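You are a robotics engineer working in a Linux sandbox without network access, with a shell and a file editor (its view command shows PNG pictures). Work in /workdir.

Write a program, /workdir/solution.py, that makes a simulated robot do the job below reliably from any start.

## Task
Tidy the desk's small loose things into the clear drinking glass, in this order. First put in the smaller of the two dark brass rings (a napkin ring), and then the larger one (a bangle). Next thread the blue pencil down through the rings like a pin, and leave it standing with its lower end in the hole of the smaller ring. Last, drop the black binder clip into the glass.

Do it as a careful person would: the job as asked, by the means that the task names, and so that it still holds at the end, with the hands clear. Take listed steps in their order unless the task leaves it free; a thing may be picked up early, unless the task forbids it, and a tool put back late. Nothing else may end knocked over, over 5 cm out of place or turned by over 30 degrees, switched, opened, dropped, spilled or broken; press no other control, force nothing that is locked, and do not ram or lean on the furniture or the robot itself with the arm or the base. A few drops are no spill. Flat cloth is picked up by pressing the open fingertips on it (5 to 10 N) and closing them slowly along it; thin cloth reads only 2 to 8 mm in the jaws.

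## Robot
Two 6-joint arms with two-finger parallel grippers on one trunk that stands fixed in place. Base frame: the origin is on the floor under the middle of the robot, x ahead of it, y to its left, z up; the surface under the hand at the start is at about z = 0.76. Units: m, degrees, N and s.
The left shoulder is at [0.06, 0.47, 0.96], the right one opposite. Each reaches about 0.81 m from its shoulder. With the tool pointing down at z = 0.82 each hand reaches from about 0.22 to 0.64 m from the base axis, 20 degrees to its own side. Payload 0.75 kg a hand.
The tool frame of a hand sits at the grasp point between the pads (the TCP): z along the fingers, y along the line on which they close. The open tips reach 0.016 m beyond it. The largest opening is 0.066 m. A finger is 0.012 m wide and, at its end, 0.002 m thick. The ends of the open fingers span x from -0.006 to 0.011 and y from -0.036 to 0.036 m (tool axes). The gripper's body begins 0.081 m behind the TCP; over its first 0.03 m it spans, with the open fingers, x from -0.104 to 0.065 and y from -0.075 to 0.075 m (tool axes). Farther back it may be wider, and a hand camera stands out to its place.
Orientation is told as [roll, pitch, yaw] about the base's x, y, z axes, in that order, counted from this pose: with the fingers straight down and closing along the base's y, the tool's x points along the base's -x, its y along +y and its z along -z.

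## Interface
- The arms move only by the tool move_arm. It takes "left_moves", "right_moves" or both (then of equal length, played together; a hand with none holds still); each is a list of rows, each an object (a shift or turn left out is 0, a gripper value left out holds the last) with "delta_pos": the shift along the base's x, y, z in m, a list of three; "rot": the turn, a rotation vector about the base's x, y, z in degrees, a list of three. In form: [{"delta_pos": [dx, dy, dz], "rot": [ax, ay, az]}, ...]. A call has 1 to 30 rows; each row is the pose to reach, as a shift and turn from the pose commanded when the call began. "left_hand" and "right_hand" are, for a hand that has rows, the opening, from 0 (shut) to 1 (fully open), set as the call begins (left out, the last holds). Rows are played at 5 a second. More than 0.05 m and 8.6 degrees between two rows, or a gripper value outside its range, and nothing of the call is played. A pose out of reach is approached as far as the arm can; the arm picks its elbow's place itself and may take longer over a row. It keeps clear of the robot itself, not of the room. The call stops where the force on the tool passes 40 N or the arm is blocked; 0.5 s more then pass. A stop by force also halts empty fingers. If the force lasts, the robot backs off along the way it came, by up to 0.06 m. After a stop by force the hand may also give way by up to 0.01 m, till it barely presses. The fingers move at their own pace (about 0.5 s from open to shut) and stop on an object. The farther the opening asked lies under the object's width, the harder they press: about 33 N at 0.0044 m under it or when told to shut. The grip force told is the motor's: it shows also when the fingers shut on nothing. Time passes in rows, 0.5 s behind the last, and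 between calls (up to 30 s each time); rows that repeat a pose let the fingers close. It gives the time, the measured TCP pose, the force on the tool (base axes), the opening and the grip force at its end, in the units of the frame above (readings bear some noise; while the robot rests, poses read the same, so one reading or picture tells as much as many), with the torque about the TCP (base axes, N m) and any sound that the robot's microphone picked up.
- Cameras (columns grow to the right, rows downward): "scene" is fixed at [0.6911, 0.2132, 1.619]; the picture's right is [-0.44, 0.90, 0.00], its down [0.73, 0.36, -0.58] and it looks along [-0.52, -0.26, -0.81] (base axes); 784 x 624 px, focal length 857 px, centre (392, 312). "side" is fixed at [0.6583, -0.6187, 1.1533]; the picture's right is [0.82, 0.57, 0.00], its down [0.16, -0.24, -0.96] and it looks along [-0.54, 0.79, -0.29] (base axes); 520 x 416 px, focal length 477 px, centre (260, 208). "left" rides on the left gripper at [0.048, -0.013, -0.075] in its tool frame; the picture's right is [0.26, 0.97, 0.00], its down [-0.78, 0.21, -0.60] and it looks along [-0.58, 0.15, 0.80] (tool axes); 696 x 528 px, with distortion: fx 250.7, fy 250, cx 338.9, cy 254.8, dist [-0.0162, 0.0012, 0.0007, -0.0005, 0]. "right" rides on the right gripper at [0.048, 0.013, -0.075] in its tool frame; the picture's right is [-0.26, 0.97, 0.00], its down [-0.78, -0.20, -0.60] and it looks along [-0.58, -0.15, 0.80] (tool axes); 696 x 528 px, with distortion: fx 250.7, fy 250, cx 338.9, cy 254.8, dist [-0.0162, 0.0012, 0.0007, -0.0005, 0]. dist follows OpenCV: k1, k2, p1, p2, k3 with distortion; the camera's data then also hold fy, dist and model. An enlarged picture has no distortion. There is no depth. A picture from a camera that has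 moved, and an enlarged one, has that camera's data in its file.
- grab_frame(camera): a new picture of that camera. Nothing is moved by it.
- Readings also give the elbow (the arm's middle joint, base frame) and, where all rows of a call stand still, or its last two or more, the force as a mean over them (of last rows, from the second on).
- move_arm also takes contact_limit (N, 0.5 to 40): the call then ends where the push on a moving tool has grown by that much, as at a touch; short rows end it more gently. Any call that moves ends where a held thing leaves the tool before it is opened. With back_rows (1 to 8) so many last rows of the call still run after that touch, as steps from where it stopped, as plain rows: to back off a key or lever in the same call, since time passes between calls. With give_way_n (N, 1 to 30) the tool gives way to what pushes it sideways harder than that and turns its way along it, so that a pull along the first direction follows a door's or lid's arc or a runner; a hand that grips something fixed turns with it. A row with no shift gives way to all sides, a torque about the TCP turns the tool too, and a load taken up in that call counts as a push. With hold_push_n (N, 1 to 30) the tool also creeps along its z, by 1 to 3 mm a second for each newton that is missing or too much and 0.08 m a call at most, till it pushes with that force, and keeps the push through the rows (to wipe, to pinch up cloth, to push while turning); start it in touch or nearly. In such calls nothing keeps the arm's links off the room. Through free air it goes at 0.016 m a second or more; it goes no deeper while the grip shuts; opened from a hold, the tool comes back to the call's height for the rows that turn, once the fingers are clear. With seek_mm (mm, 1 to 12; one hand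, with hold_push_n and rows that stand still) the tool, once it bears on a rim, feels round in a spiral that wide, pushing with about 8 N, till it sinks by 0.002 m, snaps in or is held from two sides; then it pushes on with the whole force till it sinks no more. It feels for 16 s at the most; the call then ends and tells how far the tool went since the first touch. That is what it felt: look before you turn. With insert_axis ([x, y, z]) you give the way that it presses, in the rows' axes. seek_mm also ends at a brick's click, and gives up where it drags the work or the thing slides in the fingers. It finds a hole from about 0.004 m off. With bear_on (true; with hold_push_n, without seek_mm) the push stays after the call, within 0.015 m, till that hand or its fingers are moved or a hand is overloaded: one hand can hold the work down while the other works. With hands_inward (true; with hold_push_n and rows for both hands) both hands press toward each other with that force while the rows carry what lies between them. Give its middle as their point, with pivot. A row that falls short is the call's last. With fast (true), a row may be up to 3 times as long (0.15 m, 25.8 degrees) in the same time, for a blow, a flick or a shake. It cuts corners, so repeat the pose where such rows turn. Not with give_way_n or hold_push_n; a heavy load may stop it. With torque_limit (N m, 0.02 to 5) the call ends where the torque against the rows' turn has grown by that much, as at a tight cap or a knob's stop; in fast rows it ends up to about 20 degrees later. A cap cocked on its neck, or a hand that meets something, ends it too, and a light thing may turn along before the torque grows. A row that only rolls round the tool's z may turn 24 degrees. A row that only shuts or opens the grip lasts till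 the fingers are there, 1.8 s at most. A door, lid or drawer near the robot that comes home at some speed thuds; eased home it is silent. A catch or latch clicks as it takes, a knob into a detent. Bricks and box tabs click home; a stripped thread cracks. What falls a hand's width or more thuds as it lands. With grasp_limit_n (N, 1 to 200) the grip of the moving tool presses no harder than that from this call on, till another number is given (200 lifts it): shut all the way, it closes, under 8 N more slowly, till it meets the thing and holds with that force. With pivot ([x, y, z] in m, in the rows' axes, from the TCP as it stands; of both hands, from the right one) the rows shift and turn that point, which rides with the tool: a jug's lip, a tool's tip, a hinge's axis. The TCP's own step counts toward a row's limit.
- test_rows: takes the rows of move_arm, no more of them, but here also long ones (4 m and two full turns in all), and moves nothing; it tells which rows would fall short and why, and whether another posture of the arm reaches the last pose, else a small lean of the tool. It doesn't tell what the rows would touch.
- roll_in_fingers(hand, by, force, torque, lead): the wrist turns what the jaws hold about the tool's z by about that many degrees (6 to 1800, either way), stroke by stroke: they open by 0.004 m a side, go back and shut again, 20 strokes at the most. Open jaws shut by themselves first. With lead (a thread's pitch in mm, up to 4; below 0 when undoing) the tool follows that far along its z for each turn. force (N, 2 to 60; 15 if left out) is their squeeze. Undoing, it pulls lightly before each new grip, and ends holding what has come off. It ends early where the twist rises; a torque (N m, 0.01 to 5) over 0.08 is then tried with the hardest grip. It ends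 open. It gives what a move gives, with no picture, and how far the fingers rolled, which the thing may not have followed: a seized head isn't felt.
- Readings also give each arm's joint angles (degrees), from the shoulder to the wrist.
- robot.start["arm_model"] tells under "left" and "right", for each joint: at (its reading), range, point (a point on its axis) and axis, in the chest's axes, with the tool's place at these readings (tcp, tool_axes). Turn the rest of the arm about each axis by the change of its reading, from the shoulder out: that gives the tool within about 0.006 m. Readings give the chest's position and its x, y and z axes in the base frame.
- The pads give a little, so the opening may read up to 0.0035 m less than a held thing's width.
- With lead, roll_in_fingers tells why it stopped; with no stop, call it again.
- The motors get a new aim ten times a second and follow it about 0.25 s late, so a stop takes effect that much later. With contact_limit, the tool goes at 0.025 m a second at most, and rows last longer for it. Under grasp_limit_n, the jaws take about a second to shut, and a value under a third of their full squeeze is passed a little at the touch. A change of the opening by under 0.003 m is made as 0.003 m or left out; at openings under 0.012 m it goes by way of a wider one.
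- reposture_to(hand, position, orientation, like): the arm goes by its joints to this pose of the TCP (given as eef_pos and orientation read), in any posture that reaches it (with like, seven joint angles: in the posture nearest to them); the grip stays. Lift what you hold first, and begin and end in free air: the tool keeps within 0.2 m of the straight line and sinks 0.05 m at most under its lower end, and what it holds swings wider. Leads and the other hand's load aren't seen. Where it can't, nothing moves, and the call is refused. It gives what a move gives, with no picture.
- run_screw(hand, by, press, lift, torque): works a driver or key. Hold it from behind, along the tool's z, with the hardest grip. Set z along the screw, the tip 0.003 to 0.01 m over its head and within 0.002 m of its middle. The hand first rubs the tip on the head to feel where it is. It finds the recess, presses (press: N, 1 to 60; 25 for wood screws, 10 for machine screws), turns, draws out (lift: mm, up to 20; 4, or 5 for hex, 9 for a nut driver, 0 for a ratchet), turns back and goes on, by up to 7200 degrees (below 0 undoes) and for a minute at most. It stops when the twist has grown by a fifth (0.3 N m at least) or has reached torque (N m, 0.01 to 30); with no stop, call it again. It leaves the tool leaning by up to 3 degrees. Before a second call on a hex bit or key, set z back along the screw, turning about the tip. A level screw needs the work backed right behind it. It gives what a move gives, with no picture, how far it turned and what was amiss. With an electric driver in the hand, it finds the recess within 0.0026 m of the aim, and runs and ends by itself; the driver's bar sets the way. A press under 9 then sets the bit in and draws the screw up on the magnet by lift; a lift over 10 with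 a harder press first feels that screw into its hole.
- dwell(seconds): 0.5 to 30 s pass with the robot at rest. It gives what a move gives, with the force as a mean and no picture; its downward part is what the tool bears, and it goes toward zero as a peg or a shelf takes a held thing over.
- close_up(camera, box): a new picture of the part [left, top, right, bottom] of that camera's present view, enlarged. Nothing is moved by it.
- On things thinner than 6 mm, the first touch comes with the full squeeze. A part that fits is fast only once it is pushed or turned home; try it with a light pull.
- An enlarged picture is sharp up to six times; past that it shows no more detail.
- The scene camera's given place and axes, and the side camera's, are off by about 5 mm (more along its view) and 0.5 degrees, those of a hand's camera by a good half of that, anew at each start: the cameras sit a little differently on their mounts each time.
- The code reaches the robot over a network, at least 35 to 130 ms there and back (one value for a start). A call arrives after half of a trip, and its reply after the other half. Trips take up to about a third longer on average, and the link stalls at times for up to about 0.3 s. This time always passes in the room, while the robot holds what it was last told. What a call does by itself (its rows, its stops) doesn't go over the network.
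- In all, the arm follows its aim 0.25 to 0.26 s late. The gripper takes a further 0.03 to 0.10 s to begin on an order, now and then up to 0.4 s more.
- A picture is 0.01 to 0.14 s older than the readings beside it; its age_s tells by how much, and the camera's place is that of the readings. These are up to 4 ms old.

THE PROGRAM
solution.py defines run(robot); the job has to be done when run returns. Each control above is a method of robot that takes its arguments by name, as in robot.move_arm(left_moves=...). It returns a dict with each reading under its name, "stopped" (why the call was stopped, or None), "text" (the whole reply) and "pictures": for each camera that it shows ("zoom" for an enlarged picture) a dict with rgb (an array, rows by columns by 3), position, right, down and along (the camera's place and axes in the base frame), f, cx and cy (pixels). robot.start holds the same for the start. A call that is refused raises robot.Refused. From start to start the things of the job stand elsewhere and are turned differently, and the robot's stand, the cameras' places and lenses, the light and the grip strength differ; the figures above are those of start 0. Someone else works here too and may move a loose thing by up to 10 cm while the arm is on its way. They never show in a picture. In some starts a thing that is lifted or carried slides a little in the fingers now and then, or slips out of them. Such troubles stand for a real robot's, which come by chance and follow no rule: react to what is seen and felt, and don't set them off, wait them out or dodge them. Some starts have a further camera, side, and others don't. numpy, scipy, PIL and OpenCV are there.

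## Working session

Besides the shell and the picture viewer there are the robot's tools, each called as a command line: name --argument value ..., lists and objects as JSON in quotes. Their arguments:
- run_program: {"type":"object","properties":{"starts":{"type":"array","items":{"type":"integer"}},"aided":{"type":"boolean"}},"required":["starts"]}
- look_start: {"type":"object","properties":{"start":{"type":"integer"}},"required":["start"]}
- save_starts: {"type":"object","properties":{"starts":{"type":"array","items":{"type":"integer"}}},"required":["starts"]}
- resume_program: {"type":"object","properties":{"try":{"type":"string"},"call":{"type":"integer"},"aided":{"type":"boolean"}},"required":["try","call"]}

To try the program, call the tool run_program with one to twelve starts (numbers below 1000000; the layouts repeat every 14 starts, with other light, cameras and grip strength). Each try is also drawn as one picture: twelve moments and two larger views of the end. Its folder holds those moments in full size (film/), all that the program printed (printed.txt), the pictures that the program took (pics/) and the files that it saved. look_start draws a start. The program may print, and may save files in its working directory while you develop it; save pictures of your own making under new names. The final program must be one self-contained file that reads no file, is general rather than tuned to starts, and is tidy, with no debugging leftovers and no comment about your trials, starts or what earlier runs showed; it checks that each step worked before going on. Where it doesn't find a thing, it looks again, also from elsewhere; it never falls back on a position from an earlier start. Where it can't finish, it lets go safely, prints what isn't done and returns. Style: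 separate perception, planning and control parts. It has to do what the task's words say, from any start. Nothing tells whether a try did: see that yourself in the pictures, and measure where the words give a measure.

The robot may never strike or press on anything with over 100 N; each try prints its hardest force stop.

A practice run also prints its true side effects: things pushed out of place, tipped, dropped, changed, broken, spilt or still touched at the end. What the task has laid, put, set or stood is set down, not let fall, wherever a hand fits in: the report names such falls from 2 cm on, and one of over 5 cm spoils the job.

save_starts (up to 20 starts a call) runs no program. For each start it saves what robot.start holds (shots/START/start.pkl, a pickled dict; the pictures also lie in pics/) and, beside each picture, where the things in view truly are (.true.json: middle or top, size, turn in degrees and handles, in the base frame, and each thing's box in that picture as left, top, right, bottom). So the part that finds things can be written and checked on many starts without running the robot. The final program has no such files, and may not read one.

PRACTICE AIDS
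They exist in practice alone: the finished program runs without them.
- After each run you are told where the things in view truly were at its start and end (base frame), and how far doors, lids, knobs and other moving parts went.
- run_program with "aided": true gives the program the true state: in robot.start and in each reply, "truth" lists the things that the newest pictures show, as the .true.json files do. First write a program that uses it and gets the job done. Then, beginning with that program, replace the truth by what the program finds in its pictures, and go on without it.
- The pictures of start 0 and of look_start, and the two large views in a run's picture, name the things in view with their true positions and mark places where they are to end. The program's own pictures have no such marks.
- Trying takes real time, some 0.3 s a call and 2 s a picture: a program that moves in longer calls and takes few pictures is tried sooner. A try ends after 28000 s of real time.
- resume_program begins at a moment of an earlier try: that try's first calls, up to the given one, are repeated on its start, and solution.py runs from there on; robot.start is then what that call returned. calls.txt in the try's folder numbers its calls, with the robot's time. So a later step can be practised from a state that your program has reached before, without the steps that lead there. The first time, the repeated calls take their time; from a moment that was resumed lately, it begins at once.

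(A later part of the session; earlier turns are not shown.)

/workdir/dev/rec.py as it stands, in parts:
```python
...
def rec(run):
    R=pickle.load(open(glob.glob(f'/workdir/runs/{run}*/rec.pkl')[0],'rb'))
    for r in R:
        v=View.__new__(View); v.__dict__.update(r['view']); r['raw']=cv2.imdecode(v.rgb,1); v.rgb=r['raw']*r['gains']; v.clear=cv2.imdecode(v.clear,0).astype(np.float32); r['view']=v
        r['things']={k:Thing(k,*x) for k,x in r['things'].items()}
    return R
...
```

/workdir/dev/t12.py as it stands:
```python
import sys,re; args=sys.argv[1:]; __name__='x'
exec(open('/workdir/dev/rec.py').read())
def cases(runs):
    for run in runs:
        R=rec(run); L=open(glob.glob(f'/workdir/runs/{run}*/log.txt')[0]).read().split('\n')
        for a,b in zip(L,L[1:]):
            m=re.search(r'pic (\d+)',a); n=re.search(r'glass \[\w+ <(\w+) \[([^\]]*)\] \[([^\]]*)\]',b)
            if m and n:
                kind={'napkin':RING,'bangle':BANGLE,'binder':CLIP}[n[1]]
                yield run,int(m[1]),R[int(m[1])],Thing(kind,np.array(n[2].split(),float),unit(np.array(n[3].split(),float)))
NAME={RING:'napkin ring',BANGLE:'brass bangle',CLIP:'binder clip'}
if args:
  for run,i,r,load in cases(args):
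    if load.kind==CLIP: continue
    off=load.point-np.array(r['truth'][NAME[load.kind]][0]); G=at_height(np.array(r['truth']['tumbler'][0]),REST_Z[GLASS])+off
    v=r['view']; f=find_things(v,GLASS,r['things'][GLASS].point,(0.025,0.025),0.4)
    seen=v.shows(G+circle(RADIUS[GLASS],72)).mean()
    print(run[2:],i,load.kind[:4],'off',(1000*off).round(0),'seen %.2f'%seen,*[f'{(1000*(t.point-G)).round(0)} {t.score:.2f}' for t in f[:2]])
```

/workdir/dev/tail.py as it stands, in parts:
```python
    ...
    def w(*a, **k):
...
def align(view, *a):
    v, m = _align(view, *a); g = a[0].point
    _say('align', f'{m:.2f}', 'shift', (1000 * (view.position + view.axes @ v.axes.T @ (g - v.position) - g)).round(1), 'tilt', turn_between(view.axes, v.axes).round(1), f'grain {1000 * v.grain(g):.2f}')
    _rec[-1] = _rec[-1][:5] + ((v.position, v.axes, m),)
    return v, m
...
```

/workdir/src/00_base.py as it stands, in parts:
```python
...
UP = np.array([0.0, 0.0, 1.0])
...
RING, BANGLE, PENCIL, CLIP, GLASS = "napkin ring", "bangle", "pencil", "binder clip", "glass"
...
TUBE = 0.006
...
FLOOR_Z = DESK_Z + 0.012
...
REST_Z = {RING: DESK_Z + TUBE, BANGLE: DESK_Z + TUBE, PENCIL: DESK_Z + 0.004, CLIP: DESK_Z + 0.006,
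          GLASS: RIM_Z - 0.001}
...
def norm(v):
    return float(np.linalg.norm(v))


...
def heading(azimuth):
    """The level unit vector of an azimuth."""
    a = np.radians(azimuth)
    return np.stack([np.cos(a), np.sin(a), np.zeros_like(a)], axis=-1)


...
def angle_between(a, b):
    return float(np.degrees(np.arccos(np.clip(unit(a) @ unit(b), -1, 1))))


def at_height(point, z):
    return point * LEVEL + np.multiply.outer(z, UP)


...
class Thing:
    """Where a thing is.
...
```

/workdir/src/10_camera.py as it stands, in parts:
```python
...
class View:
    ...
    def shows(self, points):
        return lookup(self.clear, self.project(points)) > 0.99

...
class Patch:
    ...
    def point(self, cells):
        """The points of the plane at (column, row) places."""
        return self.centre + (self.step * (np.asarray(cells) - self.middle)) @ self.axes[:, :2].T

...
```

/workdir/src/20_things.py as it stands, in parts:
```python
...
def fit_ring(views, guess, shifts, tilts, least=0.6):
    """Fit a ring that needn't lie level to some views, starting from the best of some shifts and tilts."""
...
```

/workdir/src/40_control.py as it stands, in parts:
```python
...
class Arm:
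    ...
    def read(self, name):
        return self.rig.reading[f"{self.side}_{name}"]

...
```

```bash
cd /workdir && time python dev/t12.py 023_start0 023_start2 023_start3 023_start4 023_start5 023_start6 | tail -70
```

```text
3_start0 3 napk off [-1.  3.  5.] seen 0.81 [ 3. -2. -4.] 0.72
3_start0 4 napk off [-1.  3.  5.] seen 0.79 [ 3.  0. -7.] 0.75
3_start0 5 napk off [-1.  4.  5.] seen 0.56 [ 0. -1. -5.] 0.75
3_start0 6 napk off [-1.  3.  4.] seen 0.57 [ 1. -0. -3.] 0.76
3_start0 12 bang off [1. 1. 6.] seen 0.76 [ 6. -3. -1.] 0.76
3_start0 13 bang off [1. 1. 6.] seen 0.76 [ 5. -2. -2.] 0.78
3_start0 14 bang off [1. 2. 7.] seen 0.46 [ 1.  2. -7.] 0.62
3_start0 15 bang off [1. 2. 7.] seen 0.44 [ 1.  1. -7.] 0.51
3_start2 3 napk off [-0.  4.  2.] seen 0.74 [ 3.  3. -2.] 0.62
3_start2 4 napk off [1. 4. 3.] seen 0.71 [ 2.  2. -2.] 0.68
3_start2 5 napk off [1. 4. 2.] seen 0.62 [ 2.  0. -3.] 0.71
3_start2 11 bang off [-4.  4.  4.] seen 0.67 [2. 1. 1.] 0.60
3_start2 12 bang off [-4.  5.  4.] seen 0.74 [ 4.  3. -5.] 0.60
3_start2 13 bang off [-4.  5.  4.] seen 0.44 [ 1.  1. -3.] 0.55
3_start2 14 bang off [-4.  5.  4.] seen 0.46 [ 2.  1. -4.] 0.51
3_start3 6 napk off [ 3.  5. -2.] seen 0.79 [ 0. -1.  3.] 0.69
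3_start3 7 napk off [ 4.  5. -2.] seen 0.75 [-1. -0.  3.] 0.71
3_start3 8 napk off [ 3.  6. -2.] seen 0.57 [ 1. -2. -1.] 0.76
3_start3 14 bang off [-4.  7.  1.] seen 0.72 [-0.  2.  1.] 0.70
3_start3 15 bang off [-4.  7.  1.] seen 0.72 [-0.  2.  0.] 0.76
3_start3 16 bang off [-4.  7. -0.] seen 0.21 [-5.  5.  9.] 0.14
3_start3 18 bang off [-3.  6.  1.] seen 0.67 [-0.  2.  2.] 0.71
3_start3 19 bang off [-4.  7.  2.] seen 0.67 [-0.  2.  0.] 0.76
3_start3 20 bang off [-4.  7.  0.] seen 0.21 [ -3. -23.   7.] 0.21
3_start3 22 bang off [-3.  7.  1.] seen 0.69 [ 4.  5. -5.] 0.70
3_start3 23 bang off [-4.  7.  1.] seen 0.74 [0. 2. 0.] 0.77 [24. 26.  6.] 0.18
3_start3 24 bang off [-3.  7.  0.] seen 0.21 [ -4. -24.  -3.] 0.21 [-6.  6.  8.] 0.15
3_start3 26 bang off [-3.  7.  1.] seen 0.68 [ 4.  5. -5.] 0.70
3_start3 27 bang off [-4.  7.  1.] seen 0.74 [-0.  2.  1.] 0.77 [25. 26.  7.] 0.19
3_start3 28 bang off [-4.  6.  0.] seen 0.21 [ -3. -23.  -3.] 0.20
3_start3 33 bang off [-4.  7. -1.] seen 0.61 [1. 2. 3.] 0.73
3_start3 34 bang off [-4.  7. -1.] seen 0.75 [0. 2. 3.] 0.69
3_start3 35 bang off [-4.  6. -1.] seen 0.43 [ 1.  2. -4.] 0.46
3_start4 3 napk off [-1.  1.  1.] seen 0.83 [-2.  2. -4.] 0.62
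3_start4 4 napk off [-1.  1.  2.] seen 0.69 [ 0.  3. -7.] 0.64
3_start4 5 napk off [-1.  1.  1.] seen 0.54 [-1.  2. -2.] 0.58
3_start4 11 bang off [-1.  1.  2.] seen 0.62 [-5. -4.  5.] 0.69 [-14. -22.  -6.] 0.29
3_start4 12 bang off [-2.  1.  2.] seen 0.62 [-3. -1.  1.] 0.72 [-13. -21.  -7.] 0.29
3_start4 13 bang off [-1.  2.  2.] seen 0.44 [-3.  0. -6.] 0.48
3_start5 3 napk off [-3.  6.  4.] seen 0.69 [ 1. -0.  3.] 0.73
3_start5 4 napk off [-3.  7.  5.] seen 0.67 [-0.  1.  0.] 0.76
3_start5 5 napk off [-4.  7.  4.] seen 0.61 [ 1.  1. -3.] 0.72
3_start5 11 bang off [-6.  9.  8.] seen 0.64 [ 4.  2. -6.] 0.65
3_start5 12 bang off [-7.  9.  8.] seen 0.74 [ 7.  3. -7.] 0.68
3_start5 13 bang off [-6.  8.  8.] seen 0.56 [ 3.  0. -4.] 0.71
3_start5 14 bang off [-6.  9.  8.] seen 0.50 [ 3. -0. -5.] 0.69
3_start6 3 napk off [ 2. -3. -2.] seen 0.78 [ 3. -2. -0.] 0.71
3_start6 4 napk off [ 3. -2. -2.] seen 0.69 [ 2. -3.  1.] 0.75
3_start6 5 napk off [ 2. -3. -2.] seen 0.62 [ 3. -1. -2.] 0.67
3_start6 11 bang off [ 1. -4.  0.] seen 0.58 [ 2. -1. -0.] 0.76
3_start6 12 bang off [ 0. -4.  0.] seen 0.74 [ 3.  1. -2.] 0.76
3_start6 13 bang off [ 1. -4. -1.] seen 0.50 [ 3.  2. -3.] 0.61
real	0m5.555s
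user	0m4.985s
sys	0m0.828s
```

```bash
cd /workdir && cat dev/rec.py; N=4 timeout 550 python dev/tp.py 0 1 2 3 4 5 6 7 8 9 10 11 12 13 > /tmp/tp_before.txt; cat /tmp/tp_before.txt | cut -c1-120
```

```text
exec(open('/workdir/dev/env.py').read())
def rec(run):
    R=pickle.load(open(glob.glob(f'/workdir/runs/{run}*/rec.pkl')[0],'rb'))
    for r in R:
        v=View.__new__(View); v.__dict__.update(r['view']); r['raw']=cv2.imdecode(v.rgb,1); v.rgb=r['raw']*r['gains']; v.clear=cv2.imdecode(v.clear,0).astype(np.float32); r['view']=v
        r['things']={k:Thing(k,*x) for k,x in r['things'].items()}
    return R
def crop(r,centre=None,half=0.08,draw=(),size=400,gain=1.0):
    v=r['view']; c=r['things'][GLASS].point if centre is None else centre
    p=v.project(c); h=half/v.grain(c)*(1.0 if r['cam'] in('scene','side') else 1.15); k=size/2/h
    im=cv2.warpAffine(np.clip(r['raw']*gain,0,255).astype(np.uint8),np.array([[k,0,size/2-k*p[0]],[0,k,size/2-k*p[1]]]),(size,size),flags=cv2.INTER_CUBIC)
    for t in draw:
        for q in v.project(t.spine()[0] if isinstance(t,Thing) else t): cv2.circle(im,tuple(((q-p)*k+size/2).round().astype(int).tolist()),1,(0,255,0),-1)
    return im
if __name__=='__main__':
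    R=rec(sys.argv[1]); ims=[]
    for i in map(int,sys.argv[2:]):
        r=R[i]; im=r['raw'].copy() if r['cam']!='scene' else crop(r,half=0.12,size=528); im=np.clip(im*1.4,0,255).astype(np.uint8); cv2.putText(im,f"{i} {r['cam']}",(5,22),0,0.8,(255,255,0),2); ims.append(im)
    sheet(ims,'/workdir/v/a.png',min(len(ims),3),520)
0 napkin r yaw 180 p 0.0 r90.0 b0.019 cost 1.6 [0.6s] rel (180, 0) z 0.814 c 1.6
0 bangle r yaw 200 p 0.0 r-90.0 b0.029 cost 0.1 [0.5s] rel (300, 0) z 0.854 c 0.1
0 pencil l yaw 253 p 0.0 r180.0 b0.12 cost 5.7 [1.3s] rel (350, 85) z 0.772 c 2.1
0 binder r yaw 284 p -38.0 r180.0 b0.001 cost 6.2 [3.9s] rel (20, 40) z 0.854 c 4.0
1 napkin r yaw 180 p 0.0 r-90.0 b0.019 cost 1.6 [0.7s] rel (20, 0) z 0.814 c 1.6
1 bangle l yaw 190 p 0.0 r90.0 b0.029 cost 0.5 [0.5s] rel (340, 0) z 0.854 c 0.1
1 pencil l yaw 1 p -10.0 r180.0 b0.14 cost 2.9 [1.3s] rel (10, 75) z 0.772 c 1.1
1 binder r yaw 266 p -20.0 r0.0 b0.001 cost 5.9 [3.9s] rel (80, 30) z 0.854 c 5.5
2 napkin l yaw 210 p 0.0 r-90.0 b0.019 cost 1.6 [0.5s] rel (210, 0) z 0.814 c 1.6
2 bangle r yaw 140 p 0.0 r90.0 b0.029 cost 0.1 [0.5s] rel (150, 0) z 0.854 c 0.1
2 pencil l yaw 357 p 10.0 r180.0 b0.035 cost 7.9 [1.3s] RELAY [ 0.3  -0.04  0.76] 120
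2 pencil r yaw 120 p 0.0 r0.0 b0.14 cost 1.3 [1.2s] rel (190, -85) z 0.772 c 1.3
2 binder r yaw 296 p -20.0 r0.0 b0.001 cost 7.1 [3.4s] rel (90, 40) z 0.864 c 6.6
3 napkin l yaw 90 p -20.0 r-90.0 b0.019 cost 7.4 [0.5s] rel (260, -10) z 0.818 c 6.9
3 bangle r yaw 10 p 0.0 r90.0 b0.029 cost 0.2 [0.5s] rel (150, 0) z 0.854 c 0.2
3 pencil l yaw 256 p 0.0 r0.0 b0.14 cost 1.5 [1.2s] rel (50, -85) z 0.772 c 1.4
3 binder r yaw 259 p -38.0 r25.0 b0.001 cost 20.6 [3.7s] RELAY [ 0.34 -0.08  0.77] 150
3 binder l yaw 150 p -20.0 r0.0 b0.001 cost 5.7 [3.7s] rel (250, 30) z 0.854 c 5.3
4 napkin r yaw 270 p 0.0 r-90.0 b0.019 cost 4.1 [0.6s] rel (330, 0) z 0.814 c 4.1
4 bangle r yaw 20 p 0.0 r90.0 b0.029 cost 0.1 [0.6s] rel (160, 0) z 0.854 c 0.1
4 pencil l yaw 174 p 30.0 r0.0 b0.14 cost 4.2 [1.2s] rel (170, -55) z 0.772 c 1.3
4 binder r yaw 270 p -30.0 r0.0 b0.001 cost 6.2 [3.8s] rel (70, 30) z 0.864 c 5.4
5 napkin r yaw 30 p 0.0 r90.0 b0.019 cost 2.1 [0.5s] rel (150, 0) z 0.814 c 1.6
5 bangle r yaw 250 p 0.0 r90.0 b0.029 cost 0.1 [0.5s] rel (100, 0) z 0.854 c 0.1
5 pencil l yaw 330 p 0.0 r0.0 b0.14 cost 0.9 [1.1s] rel (190, -85) z 0.772 c 0.9
5 binder r yaw 9 p 10.0 r168.0 b0.001 cost 16.4 [3.7s] RELAY [ 0.42 -0.16  0.77] -30
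5 binder r yaw 150 p -38.0 r180.0 b0.001 cost 5.1 [3.4s] rel (0, 40) z 0.854 c 3.9
6 napkin r yaw 180 p 0.0 r90.0 b0.019 cost 2.2 [0.6s] rel (160, 0) z 0.814 c 2.2
6 bangle r yaw 80 p 0.0 r-90.0 b0.029 cost 0.1 [0.5s] rel (0, 0) z 0.854 c 0.1
6 pencil l yaw 98 p 0.0 r180.0 b0.12 cost 4.4 [1.1s] rel (10, 85) z 0.772 c 1.9
6 binder r yaw 273 p -38.0 r180.0 b0.001 cost 5.3 [3.6s] rel (110, 40) z 0.854 c 4.0
7 napkin r yaw 320 p 0.0 r90.0 b0.019 cost 1.6 [0.5s] rel (80, 0) z 0.814 c 1.6
7 bangle r yaw 290 p 0.0 r90.0 b0.029 cost 0.1 [0.5s] rel (70, 0) z 0.854 c 0.1
7 pencil l yaw 334 p 20.0 r180.0 b0.12 cost 8.2 [1.0s] rel (260, 105) z 0.772 c 3.7
7 binder r yaw 39 p 30.0 r0.0 b0.001 cost 7.7 [3.6s] rel (150, -40) z 0.854 c 4.9
8 napkin l yaw 180 p 0.0 r90.0 b0.019 cost 1.6 [0.5s] rel (30, 0) z 0.814 c 1.6
8 bangle l yaw 90 p -30.0 r-90.0 b0.029 cost 0.8 [0.5s] rel (130, -34) z 0.854 c 0.1
8 pencil l yaw 275 p 0.0 r180.0 b0.14 cost 2.8 [1.3s] rel (0, 85) z 0.772 c 2.5
8 binder r yaw 116 p 20.0 r0.0 b0.001 cost 11.1 [3.4s] rel (50, 40) z 0.854 c 10.2
9 napkin r yaw 10 p 0.0 r90.0 b0.019 cost 1.6 [0.6s] rel (180, 0) z 0.814 c 1.6
9 bangle r yaw 20 p 0.0 r-90.0 b0.029 cost 0.1 [0.6s] rel (30, 0) z 0.854 c 0.1
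9 pencil l yaw 356 p 0.0 r180.0 b0.14 cost 2.1 [1.3s] rel (10, 85) z 0.772 c 1.8
9 binder r yaw 192 p -38.0 r180.0 b0.001 cost 6.2 [3.8s] rel (120, 40) z 0.854 c 3.7
10 napkin l yaw 210 p 0.0 r-90.0 b0.019 cost 1.6 [0.5s] rel (200, 0) z 0.814 c 1.6
10 bangle r yaw 150 p -20.0 r90.0 b0.029 cost 0.4 [0.5s] rel (190, -23) z 0.854 c 0.1
10 pencil l yaw 168 p 0.0 r180.0 b0.14 cost 1.3 [1.1s] rel (250, 85) z 0.772 c 1.3
10 binder r yaw 247 p -30.0 r180.0 b0.001 cost 7.7 [3.3s] rel (100, 40) z 0.854 c 5.3
11 napkin l yaw 190 p 0.0 r90.0 b0.019 cost 1.6 [0.6s] rel (350, 0) z 0.814 c 1.6
11 bangle r yaw 60 p 0.0 r-90.0 b0.029 cost 0.1 [0.5s] rel (310, 0) z 0.854 c 0.1
11 pencil l yaw 201 p 0.0 r180.0 b0.035 cost 7.9 [1.3s] RELAY [0.38 0.24 0.76] 120
11 pencil l yaw 300 p 0.0 r180.0 b0.14 cost 1.6 [1.1s] rel (240, 85) z 0.772 c 1.2
11 binder r yaw 47 p 10.0 r0.0 b0.001 cost 7.9 [3.8s] rel (10, 40) z 0.864 c 7.7
12 napkin l yaw 80 p -10.0 r-90.0 b0.019 cost 3.1 [0.6s] rel (80, 0) z 0.814 c 2.9
12 bangle r yaw 190 p 0.0 r90.0 b0.029 cost 0.1 [0.6s] rel (160, 0) z 0.854 c 0.1
12 pencil l yaw 85 p 10.0 r0.0 b0.14 cost 3.9 [1.3s] rel (100, -75) z 0.772 c 1.1
12 binder l yaw 172 p 10.0 r180.0 b0.001 cost 7.7 [3.7s] rel (40, -30) z 0.864 c 6.4
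13 napkin r yaw 280 p 0.0 r90.0 b0.019 cost 1.6 [0.6s] rel (110, 0) z 0.814 c 1.6
13 bangle r yaw 290 p -10.0 r90.0 b0.029 cost 0.2 [0.5s] rel (110, -12) z 0.854 c 0.1
13 pencil l yaw 271 p 0.0 r0.0 b0.14 cost 3.1 [1.1s] rel (100, -85) z 0.772 c 1.3
13 binder r yaw 214 p -38.0 r168.0 b0.001 cost 16.1 [4.3s] RELAY [0.46 0.   0.77] 90
13 binder r yaw 270 p -38.0 r180.0 b0.001 cost 5.2 [3.8s] rel (20, 40) z 0.854 c 3.9
```

```bash
cd /workdir && cat > dev/t13.py <<'E'
import sys; args=sys.argv[1:]; __name__='x'
exec(open('/workdir/dev/rec.py').read())
def aligned(R):
    for i,r in enumerate(R):
        if r['al']:
            v=copy.copy(r['view']); v.position,v.axes=r['al'][:2]; yield i,r,v
def groups(R):
    G=[]
    for i,r,v in aligned(R):
        if G and i-G[-1][-1][0]==1 and r['cam']!=G[-1][-1][1]['cam'] and len(G[-1])<2: G[-1].append((i,r,v))
        else: G.append([(i,r,v)])
    return G
class W: pass
if args:
  for run in args:
    R=rec(run)
    for g in groups(R):
        r=g[-1][1]; w=W(); w.room=W(); w.room.things=r['things']; views=[x[2] for x in g]
        T=r['truth']; ing=[n[:5] for n in ('napkin ring','brass bangle','pencil','binder clip') if n in T and norm(np.subtract(T[n][0],T['tumbler'][0])[:2])<0.045]
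        glass=r['things'][GLASS].point; sideways=np.arange(-2,3)*0.004
        if len(ing)>2: continue
        a=fit_ring(views,Thing(RING,glass+(FLOOR_Z+TUBE-REST_Z[GLASS])*UP),(sideways,sideways,[0,0.008,0.016]),np.arange(-60,61,20))
        b=fit_ring(views,Thing(BANGLE,glass),([0],[0],np.arange(-0.03,0.011,0.004)),np.arange(-80,81,10))
        print(run,[(x[0],x[1]['cam'],round(x[1]['al'][2],2)) for x in g],ing,f'ring {a.score:.2f} bangle {b.score:.2f}',(b.point-glass).round(3),round(angle_between(b.way,UP)))
E
python dev/t13.py 023_start0 023_start2 023_start3 023_start4 023_start5 023_start6
```

```text
023_start0 [(7, 'right', 0.75), (8, 'scene', 0.69)] ['napki'] ring 0.71 bangle 0.23 [ 0.003 -0.003 -0.006] 72
023_start0 [(16, 'right', 0.53), (17, 'scene', 0.53)] ['napki', 'brass'] ring 0.48 bangle 0.62 [-0.002  0.    -0.003] 37
023_start2 [(6, 'left', 0.71), (7, 'scene', 0.67)] ['napki'] ring 0.68 bangle 0.21 [ 0.    -0.001 -0.034] 71
023_start2 [(15, 'right', 0.44), (16, 'scene', 0.53)] ['napki', 'brass'] ring 0.48 bangle 0.60 [ 0.     0.001 -0.015] 32
023_start3 [(9, 'left', 0.74), (10, 'scene', 0.57)] ['napki'] ring 0.66 bangle 0.16 [ 0.004  0.003 -0.008] 52
023_start3 [(36, 'right', 0.36), (37, 'scene', 0.5)] ['napki', 'brass'] ring 0.41 bangle 0.67 [ 0.001  0.001 -0.002] 28
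023_start4 [(6, 'right', 0.69), (7, 'scene', 0.68)] ['napki'] ring 0.69 bangle 0.20 [ 0.001 -0.001 -0.005] 72
023_start4 [(14, 'right', 0.49), (15, 'scene', 0.53)] ['napki', 'brass'] ring 0.48 bangle 0.63 [-0.001  0.001 -0.014] 35
023_start5 [(6, 'right', 0.79), (7, 'scene', 0.7)] ['napki'] ring 0.68 bangle 0.21 [-0.001  0.    -0.019] 59
023_start5 [(15, 'right', 0.49), (16, 'scene', 0.57)] ['napki', 'brass'] ring 0.40 bangle 0.65 [ 0.     0.001 -0.015] 33
023_start6 [(6, 'right', 0.78), (7, 'scene', 0.71)] ['napki'] ring 0.67 bangle 0.23 [ 0.     0.005 -0.036] 66
023_start6 [(14, 'right', 0.51), (15, 'scene', 0.54)] ['napki', 'brass'] ring 0.33 bangle 0.43 [ 0.     0.003 -0.026] 83
```

```bash
cd /workdir && cat > dev/t14.py <<'E'
import sys; args0=sys.argv[1:]; sys.argv=sys.argv[:1]
exec(open('/workdir/dev/t13.py').read())
rng=np.random.default_rng(0); out={0:[],1:[],2:[]}
for run in args0:
    R=rec(run)
    for i,r in enumerate(R):
        if r['al'] or rng.random()<0.6: continue
        G=r['things'][GLASS]; off=rng.uniform(0.06,0.1)*heading(rng.uniform(0,360))
        g=replace(G,point=G.point+off)
        if not r['view'].shows(g.point[None])[0]: continue
        rings=[Thing(RING,at_height(g.point,0.778)),Thing(BANGLE,at_height(g.point,0.835))]
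        for n in (0,1,2): out[n].append(align(r['view'],g,rings[:n],0.02 if r['cam']=='scene' else 0.035)[1])
for n in out: print(n,len(out[n]),np.percentile(out[n],[50,75,90,97,100]).round(2))
E
time python dev/t14.py 023_start0 023_start2 023_start3 023_start4 023_start5 023_start6; grep -h align runs/023_start[02345]/log.txt | awk '{print $3}' | sort | tr '\n' ' '
```

```text
0 30 [0.22 0.24 0.27 0.51 0.66]
1 30 [0.12 0.14 0.26 0.31 0.32]
2 30 [0.09 0.11 0.18 0.23 0.25]
0.24 0.25 0.29 0.30 0.31 0.33 0.34 0.36 0.37 0.38 0.39 0.39 0.40 0.40 0.40 0.41 0.42 0.42 0.42 0.43 0.43 0.43 0.44 0.44 0.44 0.44 0.44 0.44 0.44 0.45 0.45 0.45 0.45 0.45 0.45 0.45 0.45 0.45 0.45 0.45 0.46 0.46 0.47 0.47 0.47 0.47 0.48 0.48 0.48 0.48 0.49 0.49 0.49 0.49 0.50 0.50 0.51 0.51 0.51 0.51 0.51 0.51 0.52 0.52 0.52 0.52 0.53 0.53 0.53 0.53 0.53 0.53 0.53 0.54 0.54 0.54 0.55 0.55 0.55 0.55 0.55 0.55 0.55 0.55 0.55 0.56 0.56 0.57 0.57 0.57 0.58 0.59 0.67 0.68 0.69 0.69 0.70 0.71 0.74 0.75 0.79 
real	0m19.434s
user	0m20.177s
sys	0m1.271s
```

```bash
cd /workdir && for s in 0 2 3 4 5; do echo == $s; grep -B3 -E "align 0\.(2|3[0-6])" runs/023_start$s/log.txt | grep -E "pic|align" | cut -c1-130; done
```

```text
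== 0
 243.9   pic 34 left call 180
 243.9 align 0.25 shift [ -3.8   2.6 -12.5] tilt [2.5 0.3 0. ] grain 0.47
 246.7   pic 36 left call 183
 246.7 align 0.29 shift [  0.6   2.8 -11.6] tilt [ 1.7 -0.5 -0. ] grain 0.48
 250.7   pic 37 left call 185
 250.7 align 0.34 shift [ 4.2  7.6 -7.6] tilt [ 0.7 -0.   0. ] grain 0.48
 302.4   pic 45 right call 223
 302.4 align 0.31 shift [ 1.5 -1.3 -2. ] tilt [ 1.7  3.5 -0. ] grain 0.30
 311.8   pic 47 left call 227
 311.8 align 0.24 shift [ -2.   -2.8 -24.6] tilt [ 1.5 -0.5  0. ] grain 0.35
 315.0   pic 48 left call 229
 315.0 align 0.33 shift [-2.9  7.2 -3.8] tilt [ 1.5  0.9 -0. ] grain 0.33
 319.6   pic 49 left call 231
 319.6 align 0.30 shift [-11.7  -4.9 -21.7] tilt [ 1.2 -1.7 -0. ] grain 0.39
== 2
== 3
 232.0   pic 36 right call 176
 232.0 align 0.36 shift [-0.7  2.2  5.6] tilt [ 0.5  1.2 -0. ] grain 0.32
== 4
== 5
```

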